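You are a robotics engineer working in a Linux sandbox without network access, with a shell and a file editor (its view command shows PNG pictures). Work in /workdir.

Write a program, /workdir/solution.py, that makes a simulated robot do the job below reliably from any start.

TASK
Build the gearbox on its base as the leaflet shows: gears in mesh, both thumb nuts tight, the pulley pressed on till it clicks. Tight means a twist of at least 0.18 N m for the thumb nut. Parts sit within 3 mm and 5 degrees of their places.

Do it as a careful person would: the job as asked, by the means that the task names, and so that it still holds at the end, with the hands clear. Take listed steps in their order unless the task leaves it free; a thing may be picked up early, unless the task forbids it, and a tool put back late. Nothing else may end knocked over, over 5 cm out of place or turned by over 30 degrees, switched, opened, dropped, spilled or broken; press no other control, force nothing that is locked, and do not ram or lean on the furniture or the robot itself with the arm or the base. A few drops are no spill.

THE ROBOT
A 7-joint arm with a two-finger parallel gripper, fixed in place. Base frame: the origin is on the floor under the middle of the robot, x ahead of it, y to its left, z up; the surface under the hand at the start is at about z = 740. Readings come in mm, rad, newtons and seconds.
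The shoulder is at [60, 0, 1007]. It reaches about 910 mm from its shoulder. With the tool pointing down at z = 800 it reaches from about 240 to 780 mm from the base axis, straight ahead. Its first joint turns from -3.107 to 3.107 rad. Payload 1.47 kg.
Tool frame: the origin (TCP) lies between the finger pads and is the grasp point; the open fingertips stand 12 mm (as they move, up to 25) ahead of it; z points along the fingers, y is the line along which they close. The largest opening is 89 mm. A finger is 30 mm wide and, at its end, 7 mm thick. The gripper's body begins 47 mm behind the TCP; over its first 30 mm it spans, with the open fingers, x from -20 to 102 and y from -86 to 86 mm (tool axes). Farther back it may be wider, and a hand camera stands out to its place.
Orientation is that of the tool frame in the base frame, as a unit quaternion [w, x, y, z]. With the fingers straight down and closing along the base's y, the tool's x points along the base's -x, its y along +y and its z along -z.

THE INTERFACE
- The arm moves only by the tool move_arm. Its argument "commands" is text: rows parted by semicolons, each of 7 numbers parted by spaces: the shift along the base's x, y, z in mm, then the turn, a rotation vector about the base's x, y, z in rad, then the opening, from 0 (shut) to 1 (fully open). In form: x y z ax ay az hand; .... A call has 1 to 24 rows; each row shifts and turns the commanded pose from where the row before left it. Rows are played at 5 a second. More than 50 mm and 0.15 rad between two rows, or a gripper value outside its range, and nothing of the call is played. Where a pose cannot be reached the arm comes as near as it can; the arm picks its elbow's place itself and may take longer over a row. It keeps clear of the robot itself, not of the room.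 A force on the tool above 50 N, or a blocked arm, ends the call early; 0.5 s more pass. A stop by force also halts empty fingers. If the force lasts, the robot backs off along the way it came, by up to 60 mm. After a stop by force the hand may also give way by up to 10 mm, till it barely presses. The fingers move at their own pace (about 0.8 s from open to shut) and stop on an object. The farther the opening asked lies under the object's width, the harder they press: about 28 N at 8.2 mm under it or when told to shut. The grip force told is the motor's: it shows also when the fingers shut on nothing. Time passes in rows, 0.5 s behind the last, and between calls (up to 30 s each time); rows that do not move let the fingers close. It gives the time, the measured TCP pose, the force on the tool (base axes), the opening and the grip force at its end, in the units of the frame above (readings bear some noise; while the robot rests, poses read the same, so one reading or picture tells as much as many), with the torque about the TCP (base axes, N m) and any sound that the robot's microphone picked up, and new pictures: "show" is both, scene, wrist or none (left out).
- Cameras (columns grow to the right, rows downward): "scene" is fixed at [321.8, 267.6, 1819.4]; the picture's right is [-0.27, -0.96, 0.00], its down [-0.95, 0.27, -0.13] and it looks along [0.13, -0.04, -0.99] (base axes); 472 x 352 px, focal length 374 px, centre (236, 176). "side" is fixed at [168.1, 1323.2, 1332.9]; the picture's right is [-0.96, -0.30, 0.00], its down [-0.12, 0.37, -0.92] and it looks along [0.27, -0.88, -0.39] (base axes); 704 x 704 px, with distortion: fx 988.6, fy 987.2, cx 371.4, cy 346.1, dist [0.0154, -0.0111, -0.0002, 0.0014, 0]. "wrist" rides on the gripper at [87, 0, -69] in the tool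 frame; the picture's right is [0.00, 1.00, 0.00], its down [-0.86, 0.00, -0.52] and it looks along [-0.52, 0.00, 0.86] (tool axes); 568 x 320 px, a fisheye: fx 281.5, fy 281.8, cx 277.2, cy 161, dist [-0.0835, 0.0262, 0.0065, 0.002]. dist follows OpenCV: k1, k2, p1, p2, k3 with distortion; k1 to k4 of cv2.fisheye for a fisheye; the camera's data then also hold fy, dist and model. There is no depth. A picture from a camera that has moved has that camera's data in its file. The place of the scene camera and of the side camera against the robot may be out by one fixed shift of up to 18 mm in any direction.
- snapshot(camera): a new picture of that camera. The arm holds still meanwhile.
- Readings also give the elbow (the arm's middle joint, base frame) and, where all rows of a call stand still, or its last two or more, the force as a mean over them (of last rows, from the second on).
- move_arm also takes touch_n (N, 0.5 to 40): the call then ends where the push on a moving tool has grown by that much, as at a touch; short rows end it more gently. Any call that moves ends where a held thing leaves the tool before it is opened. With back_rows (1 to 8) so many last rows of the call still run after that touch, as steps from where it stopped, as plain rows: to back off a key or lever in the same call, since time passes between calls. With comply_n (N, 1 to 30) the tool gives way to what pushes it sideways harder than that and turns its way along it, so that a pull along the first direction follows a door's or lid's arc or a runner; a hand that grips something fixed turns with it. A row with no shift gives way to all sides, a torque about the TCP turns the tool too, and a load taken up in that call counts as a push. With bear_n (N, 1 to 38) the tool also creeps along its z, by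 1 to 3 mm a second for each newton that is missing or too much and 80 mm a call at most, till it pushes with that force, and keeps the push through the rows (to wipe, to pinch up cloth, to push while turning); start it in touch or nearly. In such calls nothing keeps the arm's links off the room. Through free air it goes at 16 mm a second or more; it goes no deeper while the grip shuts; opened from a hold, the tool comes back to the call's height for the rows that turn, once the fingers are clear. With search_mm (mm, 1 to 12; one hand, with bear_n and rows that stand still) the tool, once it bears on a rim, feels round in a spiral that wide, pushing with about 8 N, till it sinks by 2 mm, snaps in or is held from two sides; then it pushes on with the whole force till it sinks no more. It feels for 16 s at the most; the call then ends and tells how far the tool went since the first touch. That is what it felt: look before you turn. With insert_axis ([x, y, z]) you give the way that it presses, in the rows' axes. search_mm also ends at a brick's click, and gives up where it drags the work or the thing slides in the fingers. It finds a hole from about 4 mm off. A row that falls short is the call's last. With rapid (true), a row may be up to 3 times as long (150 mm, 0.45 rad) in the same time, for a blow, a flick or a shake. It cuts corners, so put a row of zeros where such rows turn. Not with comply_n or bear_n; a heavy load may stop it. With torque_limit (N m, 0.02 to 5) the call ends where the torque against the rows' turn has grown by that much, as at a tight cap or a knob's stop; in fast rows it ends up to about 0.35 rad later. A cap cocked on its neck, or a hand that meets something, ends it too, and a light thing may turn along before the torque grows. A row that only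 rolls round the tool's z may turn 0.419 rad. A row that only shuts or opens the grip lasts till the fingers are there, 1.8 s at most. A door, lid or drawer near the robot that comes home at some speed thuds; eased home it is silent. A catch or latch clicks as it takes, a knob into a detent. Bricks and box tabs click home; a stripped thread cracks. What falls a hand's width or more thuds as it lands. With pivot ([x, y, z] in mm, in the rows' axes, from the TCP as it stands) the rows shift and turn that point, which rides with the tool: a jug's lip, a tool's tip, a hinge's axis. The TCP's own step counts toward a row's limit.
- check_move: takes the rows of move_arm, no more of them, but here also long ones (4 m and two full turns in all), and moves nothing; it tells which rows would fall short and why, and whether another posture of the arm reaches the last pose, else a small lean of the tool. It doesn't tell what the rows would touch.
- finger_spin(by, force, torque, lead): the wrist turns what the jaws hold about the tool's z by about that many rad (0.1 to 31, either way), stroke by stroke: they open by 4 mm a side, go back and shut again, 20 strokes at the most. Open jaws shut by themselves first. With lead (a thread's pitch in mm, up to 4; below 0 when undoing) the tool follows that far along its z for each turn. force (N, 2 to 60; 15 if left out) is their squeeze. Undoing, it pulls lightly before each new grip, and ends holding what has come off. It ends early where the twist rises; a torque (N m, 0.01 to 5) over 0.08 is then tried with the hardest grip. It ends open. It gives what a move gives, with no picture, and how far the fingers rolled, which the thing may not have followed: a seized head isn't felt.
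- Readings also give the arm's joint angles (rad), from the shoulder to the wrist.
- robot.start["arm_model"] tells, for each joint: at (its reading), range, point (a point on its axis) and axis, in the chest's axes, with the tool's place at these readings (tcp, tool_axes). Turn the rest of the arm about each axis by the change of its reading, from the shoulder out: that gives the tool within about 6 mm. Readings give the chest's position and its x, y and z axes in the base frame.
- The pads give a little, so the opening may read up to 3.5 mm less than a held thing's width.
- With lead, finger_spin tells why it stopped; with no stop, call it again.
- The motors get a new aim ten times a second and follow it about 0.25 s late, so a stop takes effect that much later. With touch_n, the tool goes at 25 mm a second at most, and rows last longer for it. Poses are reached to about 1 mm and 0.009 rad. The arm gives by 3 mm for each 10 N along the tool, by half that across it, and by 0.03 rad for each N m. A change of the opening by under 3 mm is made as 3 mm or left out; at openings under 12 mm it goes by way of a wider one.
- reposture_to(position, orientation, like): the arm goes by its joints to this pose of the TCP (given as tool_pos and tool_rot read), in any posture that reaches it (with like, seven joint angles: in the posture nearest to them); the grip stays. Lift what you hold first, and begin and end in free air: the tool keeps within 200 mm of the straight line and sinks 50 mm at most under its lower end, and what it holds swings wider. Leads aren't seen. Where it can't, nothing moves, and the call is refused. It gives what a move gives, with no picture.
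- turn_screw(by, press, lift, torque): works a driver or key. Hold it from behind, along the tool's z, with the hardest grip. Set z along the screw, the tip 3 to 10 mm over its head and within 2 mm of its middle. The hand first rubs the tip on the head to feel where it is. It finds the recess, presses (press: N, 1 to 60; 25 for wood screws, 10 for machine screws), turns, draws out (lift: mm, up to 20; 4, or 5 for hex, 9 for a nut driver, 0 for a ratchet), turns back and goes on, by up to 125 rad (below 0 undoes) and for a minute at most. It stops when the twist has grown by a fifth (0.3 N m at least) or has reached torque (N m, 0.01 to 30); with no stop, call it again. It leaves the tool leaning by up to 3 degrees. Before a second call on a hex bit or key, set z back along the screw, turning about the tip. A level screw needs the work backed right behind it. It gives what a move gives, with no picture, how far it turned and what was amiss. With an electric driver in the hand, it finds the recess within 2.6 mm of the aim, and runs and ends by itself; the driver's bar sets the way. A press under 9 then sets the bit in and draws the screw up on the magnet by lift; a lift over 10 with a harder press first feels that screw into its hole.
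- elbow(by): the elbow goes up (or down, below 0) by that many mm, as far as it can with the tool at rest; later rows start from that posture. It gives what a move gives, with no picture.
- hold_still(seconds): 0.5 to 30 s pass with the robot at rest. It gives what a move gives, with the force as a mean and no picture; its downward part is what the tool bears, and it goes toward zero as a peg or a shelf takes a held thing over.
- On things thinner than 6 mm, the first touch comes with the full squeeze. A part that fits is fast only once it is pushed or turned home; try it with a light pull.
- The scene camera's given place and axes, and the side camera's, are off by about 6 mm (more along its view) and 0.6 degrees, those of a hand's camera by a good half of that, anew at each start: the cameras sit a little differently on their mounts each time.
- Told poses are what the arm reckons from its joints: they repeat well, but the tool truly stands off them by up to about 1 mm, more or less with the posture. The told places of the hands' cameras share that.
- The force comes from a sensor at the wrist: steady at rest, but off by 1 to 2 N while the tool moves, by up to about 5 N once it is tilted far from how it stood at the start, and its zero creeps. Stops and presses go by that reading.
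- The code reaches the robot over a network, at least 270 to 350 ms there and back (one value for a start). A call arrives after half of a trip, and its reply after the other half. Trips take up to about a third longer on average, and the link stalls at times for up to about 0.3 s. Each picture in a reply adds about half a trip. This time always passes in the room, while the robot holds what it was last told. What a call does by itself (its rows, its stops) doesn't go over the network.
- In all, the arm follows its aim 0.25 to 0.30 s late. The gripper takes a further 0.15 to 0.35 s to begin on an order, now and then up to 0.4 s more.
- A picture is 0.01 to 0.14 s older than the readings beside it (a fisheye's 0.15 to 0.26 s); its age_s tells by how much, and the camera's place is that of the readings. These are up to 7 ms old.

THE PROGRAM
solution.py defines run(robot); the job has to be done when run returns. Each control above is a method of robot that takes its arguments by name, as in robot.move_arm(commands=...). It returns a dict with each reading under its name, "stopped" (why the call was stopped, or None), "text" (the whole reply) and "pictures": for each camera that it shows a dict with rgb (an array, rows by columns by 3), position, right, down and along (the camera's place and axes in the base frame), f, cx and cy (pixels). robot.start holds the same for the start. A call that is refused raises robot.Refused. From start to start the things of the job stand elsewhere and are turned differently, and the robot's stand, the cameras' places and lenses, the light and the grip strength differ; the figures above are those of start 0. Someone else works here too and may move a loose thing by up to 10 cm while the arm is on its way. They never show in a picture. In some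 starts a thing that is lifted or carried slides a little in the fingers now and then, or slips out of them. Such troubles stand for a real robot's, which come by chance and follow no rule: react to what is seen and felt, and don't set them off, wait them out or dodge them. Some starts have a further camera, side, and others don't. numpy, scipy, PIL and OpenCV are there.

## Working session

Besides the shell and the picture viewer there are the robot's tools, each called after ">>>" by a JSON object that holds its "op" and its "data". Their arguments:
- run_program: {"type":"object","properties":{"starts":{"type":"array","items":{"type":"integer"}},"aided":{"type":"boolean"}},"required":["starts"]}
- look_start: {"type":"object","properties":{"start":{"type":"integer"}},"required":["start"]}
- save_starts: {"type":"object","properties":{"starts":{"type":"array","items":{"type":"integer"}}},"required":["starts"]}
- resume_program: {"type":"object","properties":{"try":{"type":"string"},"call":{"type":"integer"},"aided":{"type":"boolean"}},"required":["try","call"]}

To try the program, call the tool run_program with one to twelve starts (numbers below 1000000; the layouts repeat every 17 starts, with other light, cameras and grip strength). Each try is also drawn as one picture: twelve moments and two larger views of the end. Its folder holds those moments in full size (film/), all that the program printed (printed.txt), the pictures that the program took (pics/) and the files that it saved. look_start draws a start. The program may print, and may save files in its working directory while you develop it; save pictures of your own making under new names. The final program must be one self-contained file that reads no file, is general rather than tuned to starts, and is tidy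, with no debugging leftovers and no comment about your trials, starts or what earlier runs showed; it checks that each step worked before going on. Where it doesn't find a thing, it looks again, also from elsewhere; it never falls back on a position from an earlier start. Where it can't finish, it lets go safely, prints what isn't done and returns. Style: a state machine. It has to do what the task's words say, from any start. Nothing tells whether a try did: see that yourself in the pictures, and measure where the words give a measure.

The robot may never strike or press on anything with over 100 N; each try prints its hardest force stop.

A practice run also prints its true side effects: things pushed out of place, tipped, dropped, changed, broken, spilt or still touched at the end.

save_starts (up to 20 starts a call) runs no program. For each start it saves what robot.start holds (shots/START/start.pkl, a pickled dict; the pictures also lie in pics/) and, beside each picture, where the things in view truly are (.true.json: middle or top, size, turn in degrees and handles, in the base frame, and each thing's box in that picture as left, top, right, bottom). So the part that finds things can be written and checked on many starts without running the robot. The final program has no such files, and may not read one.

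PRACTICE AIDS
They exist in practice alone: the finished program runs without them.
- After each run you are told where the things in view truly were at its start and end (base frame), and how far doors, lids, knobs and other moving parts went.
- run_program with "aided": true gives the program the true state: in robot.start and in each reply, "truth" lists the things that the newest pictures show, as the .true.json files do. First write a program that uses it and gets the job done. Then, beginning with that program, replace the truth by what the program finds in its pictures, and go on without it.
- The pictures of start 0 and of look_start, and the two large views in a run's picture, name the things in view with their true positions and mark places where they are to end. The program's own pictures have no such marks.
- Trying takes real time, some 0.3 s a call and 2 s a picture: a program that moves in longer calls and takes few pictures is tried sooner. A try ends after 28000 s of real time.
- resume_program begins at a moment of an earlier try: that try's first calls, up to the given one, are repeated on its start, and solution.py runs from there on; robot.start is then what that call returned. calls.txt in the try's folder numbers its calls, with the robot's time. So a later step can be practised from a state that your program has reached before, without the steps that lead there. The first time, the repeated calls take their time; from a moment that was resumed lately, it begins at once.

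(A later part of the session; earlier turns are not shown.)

```bash
cd /workdir; wc -l src/* dev/*.py; ls runs
```

```text
   318 src/p1_geometry.py
   206 src/p2_shapes.py
   337 src/p3_vision.py
   112 src/p4_bench.py
   129 src/p5_arm.py
   193 src/p6_plan.py
   438 src/p7_build.py
   136 dev/base.py
    25 dev/cal0.py
    41 dev/cal1.py
    25 dev/det0.py
     6 dev/ed.py
    25 dev/exp1.py
    37 dev/exp2.py
    19 dev/exp3.py
    12 dev/exp4.py
    12 dev/exp5.py
   100 dev/explib.py
    46 dev/load.py
    55 dev/meas.py
    17 dev/mosaic.py
    22 dev/plan0.py
     6 dev/show.py
    30 dev/spy.py
    12 dev/t1.py
    19 dev/t2.py
    94 dev/trace.py
  2472 total
002_start16
003_start16
004_start17
004_start18
004_start19
005_start10
005_start11
005_start12
005_start3
005_start33
005_start4
005_start5
005_start7
005_start8
005_start9
006_start16
007_start16
008_start16
009_start16
010_start16
011_start16
012_start16
013_start16
014_start0
015_start0
015_start11
015_start7
```

```bash
cd /workdir; cat src/p7*.py
```

```text
# ---------------------------------------------------------------- the state machine

OVERVIEWS = ((470, 50), (450, -200), (430, 280))
CALIBRATION_POSES = ((0, -60, 100, 90, 35), (-10, -25, 95, 125, 0), (25, 10, 115, 65, -15), (-10, 0, 95, 0, 0),
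                     (25, -10, 115, -65, -15), (-10, 25, 95, -115, 0), (0, 60, 100, -90, 35))  # from the base; heading, pitch
CLEAR_Z = TABLE_Z + 108  # above every part
MAX_ATTEMPTS, MAX_SURVEYS, MAX_HOPS = 8, 3, 36
HOPS = sorted((1.2 * vec(i + j / 2, 0.87 * j, 0) for i, j in grid(range(-6, 7), range(-6, 7))), key=lambda hop: norm(hop * (1, 1.8, 0)))


class State(Enum):
    CALIBRATE = auto()
    SURVEY = auto()
    SEARCH = auto()
    CHOOSE = auto()
    MEASURE = auto()
    APPROACH = auto()
    GRASP = auto()
    CARRY = auto()
    SET_DOWN = auto()
    ALIGN = auto()
    INSERT = auto()
    JIGGLE = auto()
    RELEASE = auto()
    VERIFY = auto()
    TIGHTEN = auto()
    PRESS = auto()
    ADVANCE = auto()
    RECOVER = auto()
    FINISH = auto()
    END = auto()


class Builder:
    """Each state is a method of the same name that does its work and names the next state."""

    def __init__(self, robot):
        self.robot, self.arm = robot, Arm(robot)
        self.todo = list(STEPS)
        self.bench = self.terrain = self.wood = None
        self.plan = self.grip = self.place = self.last_seen = self.mate_phase = None
        self.views = []
        self.attempts = self.surveys = self.hops = 0
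        self.offset, self.turn, self.tare = ORIGIN, 0.0, ORIGIN

    def run(self):
        state = State.CALIBRATE
        while state is not State.END:
            try:
                state = getattr(self, state.name.lower())()
            except (Dropped, Bumped, self.robot.Refused):
                self.attempts += 1
                state = State.RECOVER if self.attempts < 2 * MAX_ATTEMPTS else State.END
        if self.todo:
            print("Not done:", ", ".join(step.kind.name for step in self.todo))
        else:
            print("The gearbox is built.")

    @property
    def step(self):
        return self.todo[0]

    @property
    def kind(self):
        return self.plan.part.kind

    # ------------------------------------------------------------ getting about and looking

    def travel(self, goal, **options):
        """Goes to the goal over everything in between, a held part no higher than it has to be."""
        cloud = [BODY, finger_points(round(self.arm.opening))] + ([self.grip.held.out(self.kind.skin)] if self.grip else [])
        all_known = len(self.bench.loose) + 1 >= len(self.todo)
        floor = TABLE_Z if self.grip and all_known else CLEAR_Z
        self.arm.move(*way_over(self.terrain, self.arm, goal, np.vstack(cloud), floor), step=32, **options)

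    def view(self):
        return name_colours(self.arm.view(), self.wood)

    def look_down(self, spots, heading=None):
        views = []
        for spot in spots:
            self.travel(viewpoint(self.terrain, spot, self.arm.heading if heading is None else heading), look=True)
            views.append(self.view())
        return views

    def back_off(self):
        """Rises straight up with the fingers as they are, and opens them once they are clear."""
        arm = self.arm
        arm.move(arm.aim.moved(UP * max(10, CLEAR_Z - arm.pose.out(finger_points(round(arm.opening)))[:, 2].min())), step=15)
        arm.move(grip=FULL_OPENING)

    def let_go(self, opening):
        self.grip = self.arm.load_width = None
        self.arm.move(grip=opening)

    def refit_base(self, views):
        base, score = fit_pose(self.bench.gearbox, self.bench.base, views, SLIDING, (5, 4, 3, 2.2, 1.5, 1, 0.8, 0.8))
        if score > 0.25:
            self.bench.base = base

    # ------------------------------------------------------------ finding things

    def calibrate(self):
        """Finds the base, then the camera's true seat on the hand, then the deck's height by touch."""
        arm = self.arm
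        for x, y in OVERVIEWS:
            arm.move(Frame(vec(x, y, TABLE_Z + 280), tool_axes(0, 25 * DEG)), grip=FULL_OPENING)
            arm.straighten()
            arm.move(look=True)
            self.wood = wood_colour([arm.view()])
            base = find_base([self.view()])
            if base is None:
                continue
            views = []
            for *offset, heading, pitch in CALIBRATION_POSES:
                arm.move(Frame(base.p + offset, tool_axes(heading * DEG, pitch * DEG)), look=True)
                views.append(arm.view())
            base, mount, score = calibrate(views, base)
            if score > 0.4:
                error = self.touch_deck(base)
                arm.mount = mount.moved(-UP * error)
                self.bench = Bench(Frame(base.p + UP * error, rot(UP * base.yaw)))
                self.terrain = self.bench.terrain()
                return State.SURVEY
        return State.FINISH

    def touch_deck(self, base):
        """How much higher the fingertips find the deck than the camera did."""
        arm = self.arm
        touch = Frame(base.p + UP * tip_reach(32), tool_axes(base.yaw - math.pi / 2))
        arm.move(touch.moved(UP * 80), touch.moved(UP * 5), grip=32)
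        arm.move(touch.moved(UP * -4), step=0.6, touch_n=3)
        error = np.clip(arm.pose.p[2] - touch.p[2], -2, 2)
        self.back_off()
        return error

    def survey(self):
        """Looks over the whole bench, each time from somewhat different places."""
        if self.surveys >= MAX_SURVEYS:
            return State.FINISH
        ys = np.arange(-400, 401, 100) + (0, 35, -35)[self.surveys]
        rows = [(-115 - 25 * self.surveys, y, 0) for y in ys] + [(45 + 25 * self.surveys, y, 0) for y in (ys[:-1] + 50)[::-1]]
        self.surveys += 1
        views = self.look_down(self.bench.base.p + rows, math.pi / 2)
        if not self.bench.boards:
            self.bench.chart(views)
        self.bench.take_stock(views, [step.kind for step in self.todo], self.bench.base.p, 330, 560, LIKELY)
        self.terrain = self.bench.terrain()
        return State.CHOOSE

    def search(self):
        """Looks around the place where a part was last seen."""
        self.terrain = self.bench.terrain()
        views = self.look_down(self.last_seen + 85 * compass(np.arange(6) * math.pi / 3))
        self.bench.take_stock(views, [step.kind for step in self.todo], self.last_seen, 135, 135, SURE)
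        self.terrain = self.bench.terrain()
        kinds = [step.kind for step in self.todo]
        all_there = sum(part.kind is self.kind for part in self.bench.loose) == kinds.count(self.kind)
        return State.CHOOSE if all_there or self.surveys >= MAX_SURVEYS else State.SURVEY

    # ------------------------------------------------------------ picking a part up

    def goals(self, part):
        """Where the part may go: to its seat if it is due, else to a spot on the bench."""
        step, seats = self.step, []
        if part.kind is step.kind:
            drop = max(0.5, min((step.mouth, *step.ledges)) - step.seat - 4.5)
            seat = self.bench.base @ Frame(vec(0, step.y, step.seat))
            seats = [Goal(way, 25 * DEG, drop=drop, final=True) for way in both_ways(part.kind, seat)]
        return seats + resting_goals(part, self.bench.roomy_spots(self.terrain))

    def plan_for(self, part):
        return plan_transfer(part, self.goals(part), self.bench.terrain(without=part))

    def choose(self):
        """Takes the handiest part for this step, or else a part that is in its way."""
        bench = self.bench
        self.attempts += 1
        if self.attempts > MAX_ATTEMPTS:
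            return State.FINISH
        self.terrain = bench.terrain()
        due = [part for part in bench.loose if part.kind is self.step.kind]
        plans = list(filter(None, map(self.plan_for, [part for part in due if not bench.is_covered(part)])))
        if due and not plans:
            neighbours = sorted(bench.loose, key=lambda part: norm(part.skin - due[0].centre).min())
            plans = list(filter(None, map(self.plan_for, [part for part in neighbours if part not in due][:3])))[:1]
        if not plans:
            return State.SURVEY
        self.plan = min(plans, key=lambda plan: plan.cost - 2 * plan.part.score)
        if self.arm.is_twisted():
            self.travel(Frame(bench.base.p + (-80, 0, 200), tool_axes(0)))
            self.arm.straighten()
        if self.step.mate:
            self.mate_phase = self.read_mate()
        return State.MEASURE

    def read_mate(self):
        mate = next(part for part in self.bench.built if part.kind is self.step.mate)
        band = [band for band in mate.kind.bands if band.teeth][-1]
        return tooth_phase(band, mate.pose, self.look_down(mate.pose.out([(-12, 0, 0), (12, 0, 0)])))

    def measure(self):
        """Looks at the part from above: it may have been moved."""
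        part, heading = self.plan.part, heading_of(self.plan.pick.tool)
        self.last_seen = part.centre
        self.views = self.look_down(part.centre + 45 * compass(heading + vec(-1, 1) * math.pi / 2), heading)
        return self.replan(find_again(part, self.views), State.APPROACH)

    def replan(self, part, then):
        self.bench.loose.remove(self.plan.part)
        if part is None:
            return State.SEARCH
        self.bench.loose.append(part)
        plan = self.plan_for(part)
        self.plan = plan or self.plan
        return then if plan else State.CHOOSE

    def approach(self):
        """Comes close, ready to grip, and measures the part once more."""
        arm, part, pick = self.arm, self.plan.part, self.plan.pick
        self.terrain = self.bench.terrain()
        hover = pick.tool.moved(-pick.tool.axis * (tip_reach(pick.opening) + 14 - pick.tool.into(part.skin)[:, 2].min()))
        hover = hover.moved(UP * max(0, -headroom(self.terrain, hover.p, hover.R, pick.opening, 1)))
        self.travel(hover.moved(UP * max(0, CLEAR_Z + 35 - hover.p[2])), grip=pick.opening)
        arm.move(hover, step=25, look=True)
        closer = refine(part.kind, part.pose, self.views + [self.view()])
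        if closer.score < 0.8 * LIKELY or norm(closer.centre - part.centre) > 4:
            self.back_off()
            return State.CHOOSE
        shift = Frame(closer.centre, swing(part.pose.axis, closer.pose.axis * np.sign(closer.pose.axis @ part.pose.axis)))
        pick.tool = (closer.pose @ part.pose.inverse() if part.kind is PLATE else shift @ Frame(-part.centre)) @ pick.tool
        return State.GRASP

    def grasp(self):
        arm, plan = self.arm, self.plan
        tool = plan.pick.tool
        arm.move(tool.moved(tool.axis * tool.into(arm.aim.p)[2]), tool.moved(-tool.axis * 4), tool.moved(-tool.axis * 2), tool, step=5, touch_n=4)
        if norm(arm.pose.p - tool.p) < 2.5:
            arm.move(grip=0)
            if abs(arm.opening - plan.grip.width) < 2.5:
                self.bench.loose.remove(plan.part)
                self.terrain = self.bench.terrain()
                held = plan.grip.held.moved(arm.pose.into(tool.p) * (1, 0, 1))
                self.grip, arm.load_width, self.hops = Grip(held, plan.grip.width), arm.opening, 0
                arm.move(arm.aim.moved(UP * 16), step=8)
                return State.CARRY
            arm.move(grip=plan.pick.opening)
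        self.back_off()
        return State.SEARCH

    def carry(self):
        """Brings the part over its seat or, if the grip does not allow that, over a free spot."""
        self.place = best_place(self.kind, self.grip, self.goals(self.plan.part), self.terrain)
        if self.place is None:
            return State.RECOVER
        load = (self.place.tool @ self.grip.held).out(self.kind.skin)
        self.travel(self.place.tool.moved(UP * (14 - self.terrain.gaps(load, 1).min())), look=self.place.goal.final)
        return State.ALIGN if self.place.goal.final else State.SET_DOWN

    def set_down(self):
        arm, place = self.arm, self.place
        arm.move(place.tool.moved(UP * -4), step=1.5, touch_n=3)
        pose = arm.pose @ self.grip.held
        self.let_go(place.opening + 4)
        self.back_off()
        self.bench.loose.append(Part(self.kind, pose))
        return State.CHOOSE

    # ------------------------------------------------------------ putting it in

    def align(self):
        """Measures the base and the part in the fingers in one picture."""
        view, kind, held = self.view(), self.kind, self.grip.held
        self.tare = self.arm.force
        x, y, z = view.tool.R.T
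        steady = fit_part(kind, view.tool @ held, [view], freedoms([5 * x, 5 * y], [0.1 * UP] * (kind is PLATE)), (3, 2.2, 1.5, 1, 0.8, 0.8))
        slid = fit_part(kind, steady.pose, [view], freedoms([5 * x, 5 * y, 5 * z], [0.5 * y]), (4, 3, 2.2, 1.5, 1, 0.8, 0.8))
        seen = steady if norm(steady.centre - (view.tool @ held).out(kind.middle)) < 1.2 and steady.score > 0.8 * slid.score else slid
        self.grip.held = view.tool.inverse() @ seen.pose
        self.offset, self.turn = ORIGIN, 0.0
        if kind is PLATE:
            self.turn = wrap(self.bench.base.yaw - (self.place.tool @ self.grip.held).yaw)
        elif self.step.mate:
            phase = tooth_phase(kind.bands[0], seen.pose, [view]) + wrap(heading_of(self.place.tool) - heading_of(view.tool))
            towards, teeth = self.bench.base.yaw - math.pi / 2, kind.bands[0].teeth
            self.turn = wrap(math.pi - 12 * (self.mate_phase - towards) - teeth * (phase - towards - math.pi)) / teeth
        view.free = view.free & ~view.silhouette(seen.solids, grow=4)
        self.refit_base([view])
        return State.INSERT

    def tool_at(self, height):
        """The tool pose that has the part upright over its seat, with its foot at this height."""
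        carried = self.place.tool @ self.grip.held
        upright = swing(carried.axis, self.place.goal.pose.axis) @ carried.R
        middle = self.bench.base.out((0, self.step.y, height + self.kind.middle[2])) + self.offset
        return Frame(middle, rot(UP * self.turn) @ upright) @ Frame(-self.kind.middle) @ self.grip.held.inverse()

    def height(self):
        return self.arm.pose.p[2] - self.tool_at(0).p[2]

    def lower(self, goal, push):
        """Lowers the part till it is stopped, slowly wherever it may catch."""
        heights, catches = [self.height()], vec(self.step.mouth, self.step.seat, *self.step.ledges)
        while heights[-1] > goal:
            heights.append(max(goal, heights[-1] - np.clip(abs(catches - heights[-1]).min() - 2, 0.6, 4)))
        self.arm.move(*map(self.tool_at, heights), touch_n=push)

    def insert(self):
        arm, step = self.arm, self.step
        goal = step.seat + self.place.drop
        arm.move(self.tool_at(self.height()))
        for push in (3, 4, 5, 7, 9):
            self.lower(goal - 0.3, push)
            height, sideways = self.height(), (arm.force - self.tare) * (1, 1, 0)
            if height < goal + 1.2:
                return State.RELEASE
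            if any(abs(height - ledge) < 1.5 for ledge in step.ledges) or (height > step.mouth - 1 and norm(sideways) < 1):
                break
            self.offset = self.offset + 0.15 * sideways
        return State.JIGGLE

    def jiggle(self):
        """Lifts the part off what it has caught on, and turns it (at teeth) or shifts it (at a rim)."""
        step, height = self.step, self.height()
        self.hops += 1
        if self.hops > MAX_HOPS:
            return State.RECOVER
        self.arm.move(self.tool_at(height + 3))
        if any(abs(height - ledge) < 2.5 for ledge in step.ledges):
            pitch = 2 * math.pi / step.kind.bands[0].teeth
            on_flats = height > np.mean(step.ledges) + 0.01 and len(step.ledges) > 1
            self.turn = wrap(self.turn + pitch * (1 if on_flats and self.hops % 6 else 0.38), 5 * pitch)
        else:
            self.offset = rot(UP * self.arm.heading) @ HOPS[self.hops]
        return State.INSERT

    def release(self):
        self.let_go(self.place.opening)
        self.back_off()
        return State.VERIFY

    def verify(self):
        """Looks whether the part sits at its seat; if it is caught higher up it counts as loose again."""
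        step, bench = self.step, self.bench
        self.terrain = bench.terrain()
        self.arm.move(look=True)
        views = [self.view()]
        self.last_seen = bench.base.out((0, step.y, step.seat))
        for spot in (None, (-60, step.y, 0), (60, step.y, 0)):
            views += self.look_down([bench.base.out(spot)]) if spot else []
            seen = best_of(fit_part(step.kind, bench.base @ Frame(vec(0, step.y, height)), views, RISING)
                           for height in np.arange(step.seat, step.mouth + 3, 3))
            if seen.score > 0.25 and abs(bench.base.into(seen.pose.p)[2] - step.seat) < 2:
                return {NUT: State.TIGHTEN, PULLEY: State.PRESS}.get(step.kind, State.ADVANCE)
        if seen.score < LIKELY:
            return State.SEARCH
        bench.loose.append(seen)
        return State.CHOOSE

    def over_seat(self, tips, opening):
        """The tool straight down over this step's seat, with the fingertips at this height."""
        base = self.bench.base
        return Frame(base.out((0, self.step.y, tips + tip_reach(opening))), tool_axes(base.yaw + math.pi / 2))

    def tighten(self):
        """Spins the nut down, then twists it with the full grip."""
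        arm = self.arm
        around = self.over_seat(64.7, 28)
        self.travel(around.moved(UP * 30), grip=38)
        for _ in range(10):
            if not arm.move(around, step=4, touch_n=5):
                break
            arm.adopt(self.robot.finger_spin(by=2 * math.pi, force=15, torque=0.25, lead=1.25))
            if arm.reply["stopped"] and self.twist_tight(around.moved(UP * -1.2)):
                self.back_off()
                return State.ADVANCE
        self.back_off()
        self.attempts += 1
        return State.VERIFY if self.attempts <= MAX_ATTEMPTS else State.FINISH

    def twist_tight(self, around):
        arm = self.arm
        arm.move(around, grip=38, rest=2)
        zero, twists = arm.reply["torque"][2], [0.0, 0.0]
        arm.move(grip=0)
        while len(twists) < 24 and np.mean(twists[-3:]) < 0.25:
            arm.move(arm.aim.moved(turn=UP * -3 * DEG))
            twists.append(arm.reply["torque"][2] - zero)
        arm.move(grip=38)
        return np.mean(twists[-4:]) > 0.19

    def press(self):
        """Presses the pulley down with the fingertips on both sides of the shaft till it clicks."""
        arm = self.arm
        on_top = self.over_seat(self.step.seat + PULLEY.height, 14)
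        self.travel(on_top.moved(UP * 15), grip=14)
        arm.move(on_top.moved(UP * -1), step=1.5, touch_n=3)
        clicked = False
        for push in (14, 20, 26, 32, 38):
            if not clicked:
                arm.move(rest=8, bear_n=push)
                clicked = bool(arm.reply.get("heard"))
        arm.resync()
        self.back_off()
        self.attempts += 1
        return State.ADVANCE if clicked else State.VERIFY if self.attempts <= MAX_ATTEMPTS else State.FINISH

    def advance(self):
        step = self.todo.pop(0)
        self.bench.gearbox.parts.append(Part(step.kind, Frame(vec(0, step.y, step.seat - DRIVEN_HOME.get(step.kind, 0)))))
        self.attempts = self.surveys = 0
        return State.CHOOSE if self.todo else State.FINISH

    # ------------------------------------------------------------ trouble and the end

    def recover(self):
        """Gets the hand empty and clear; a part that it still holds is laid on the bench."""
        arm = self.arm
        if self.grip and arm.opening > self.grip.width - 3:
            goals = [goal for goal in self.goals(self.plan.part) if not goal.final]
            self.place = best_place(self.kind, self.grip, goals, self.terrain)
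            if self.place:
                self.travel(self.place.tool.moved(UP * 20))
                return State.SET_DOWN
        self.last_seen = arm.pose.p
        self.let_go(arm.opening + 8)
        self.back_off()
        return State.SEARCH if self.plan and self.todo else State.FINISH

    def finish(self):
        self.arm.move(self.arm.aim.moved(UP * 80))
        return State.END


def run(robot):
    Builder(robot).run()
```

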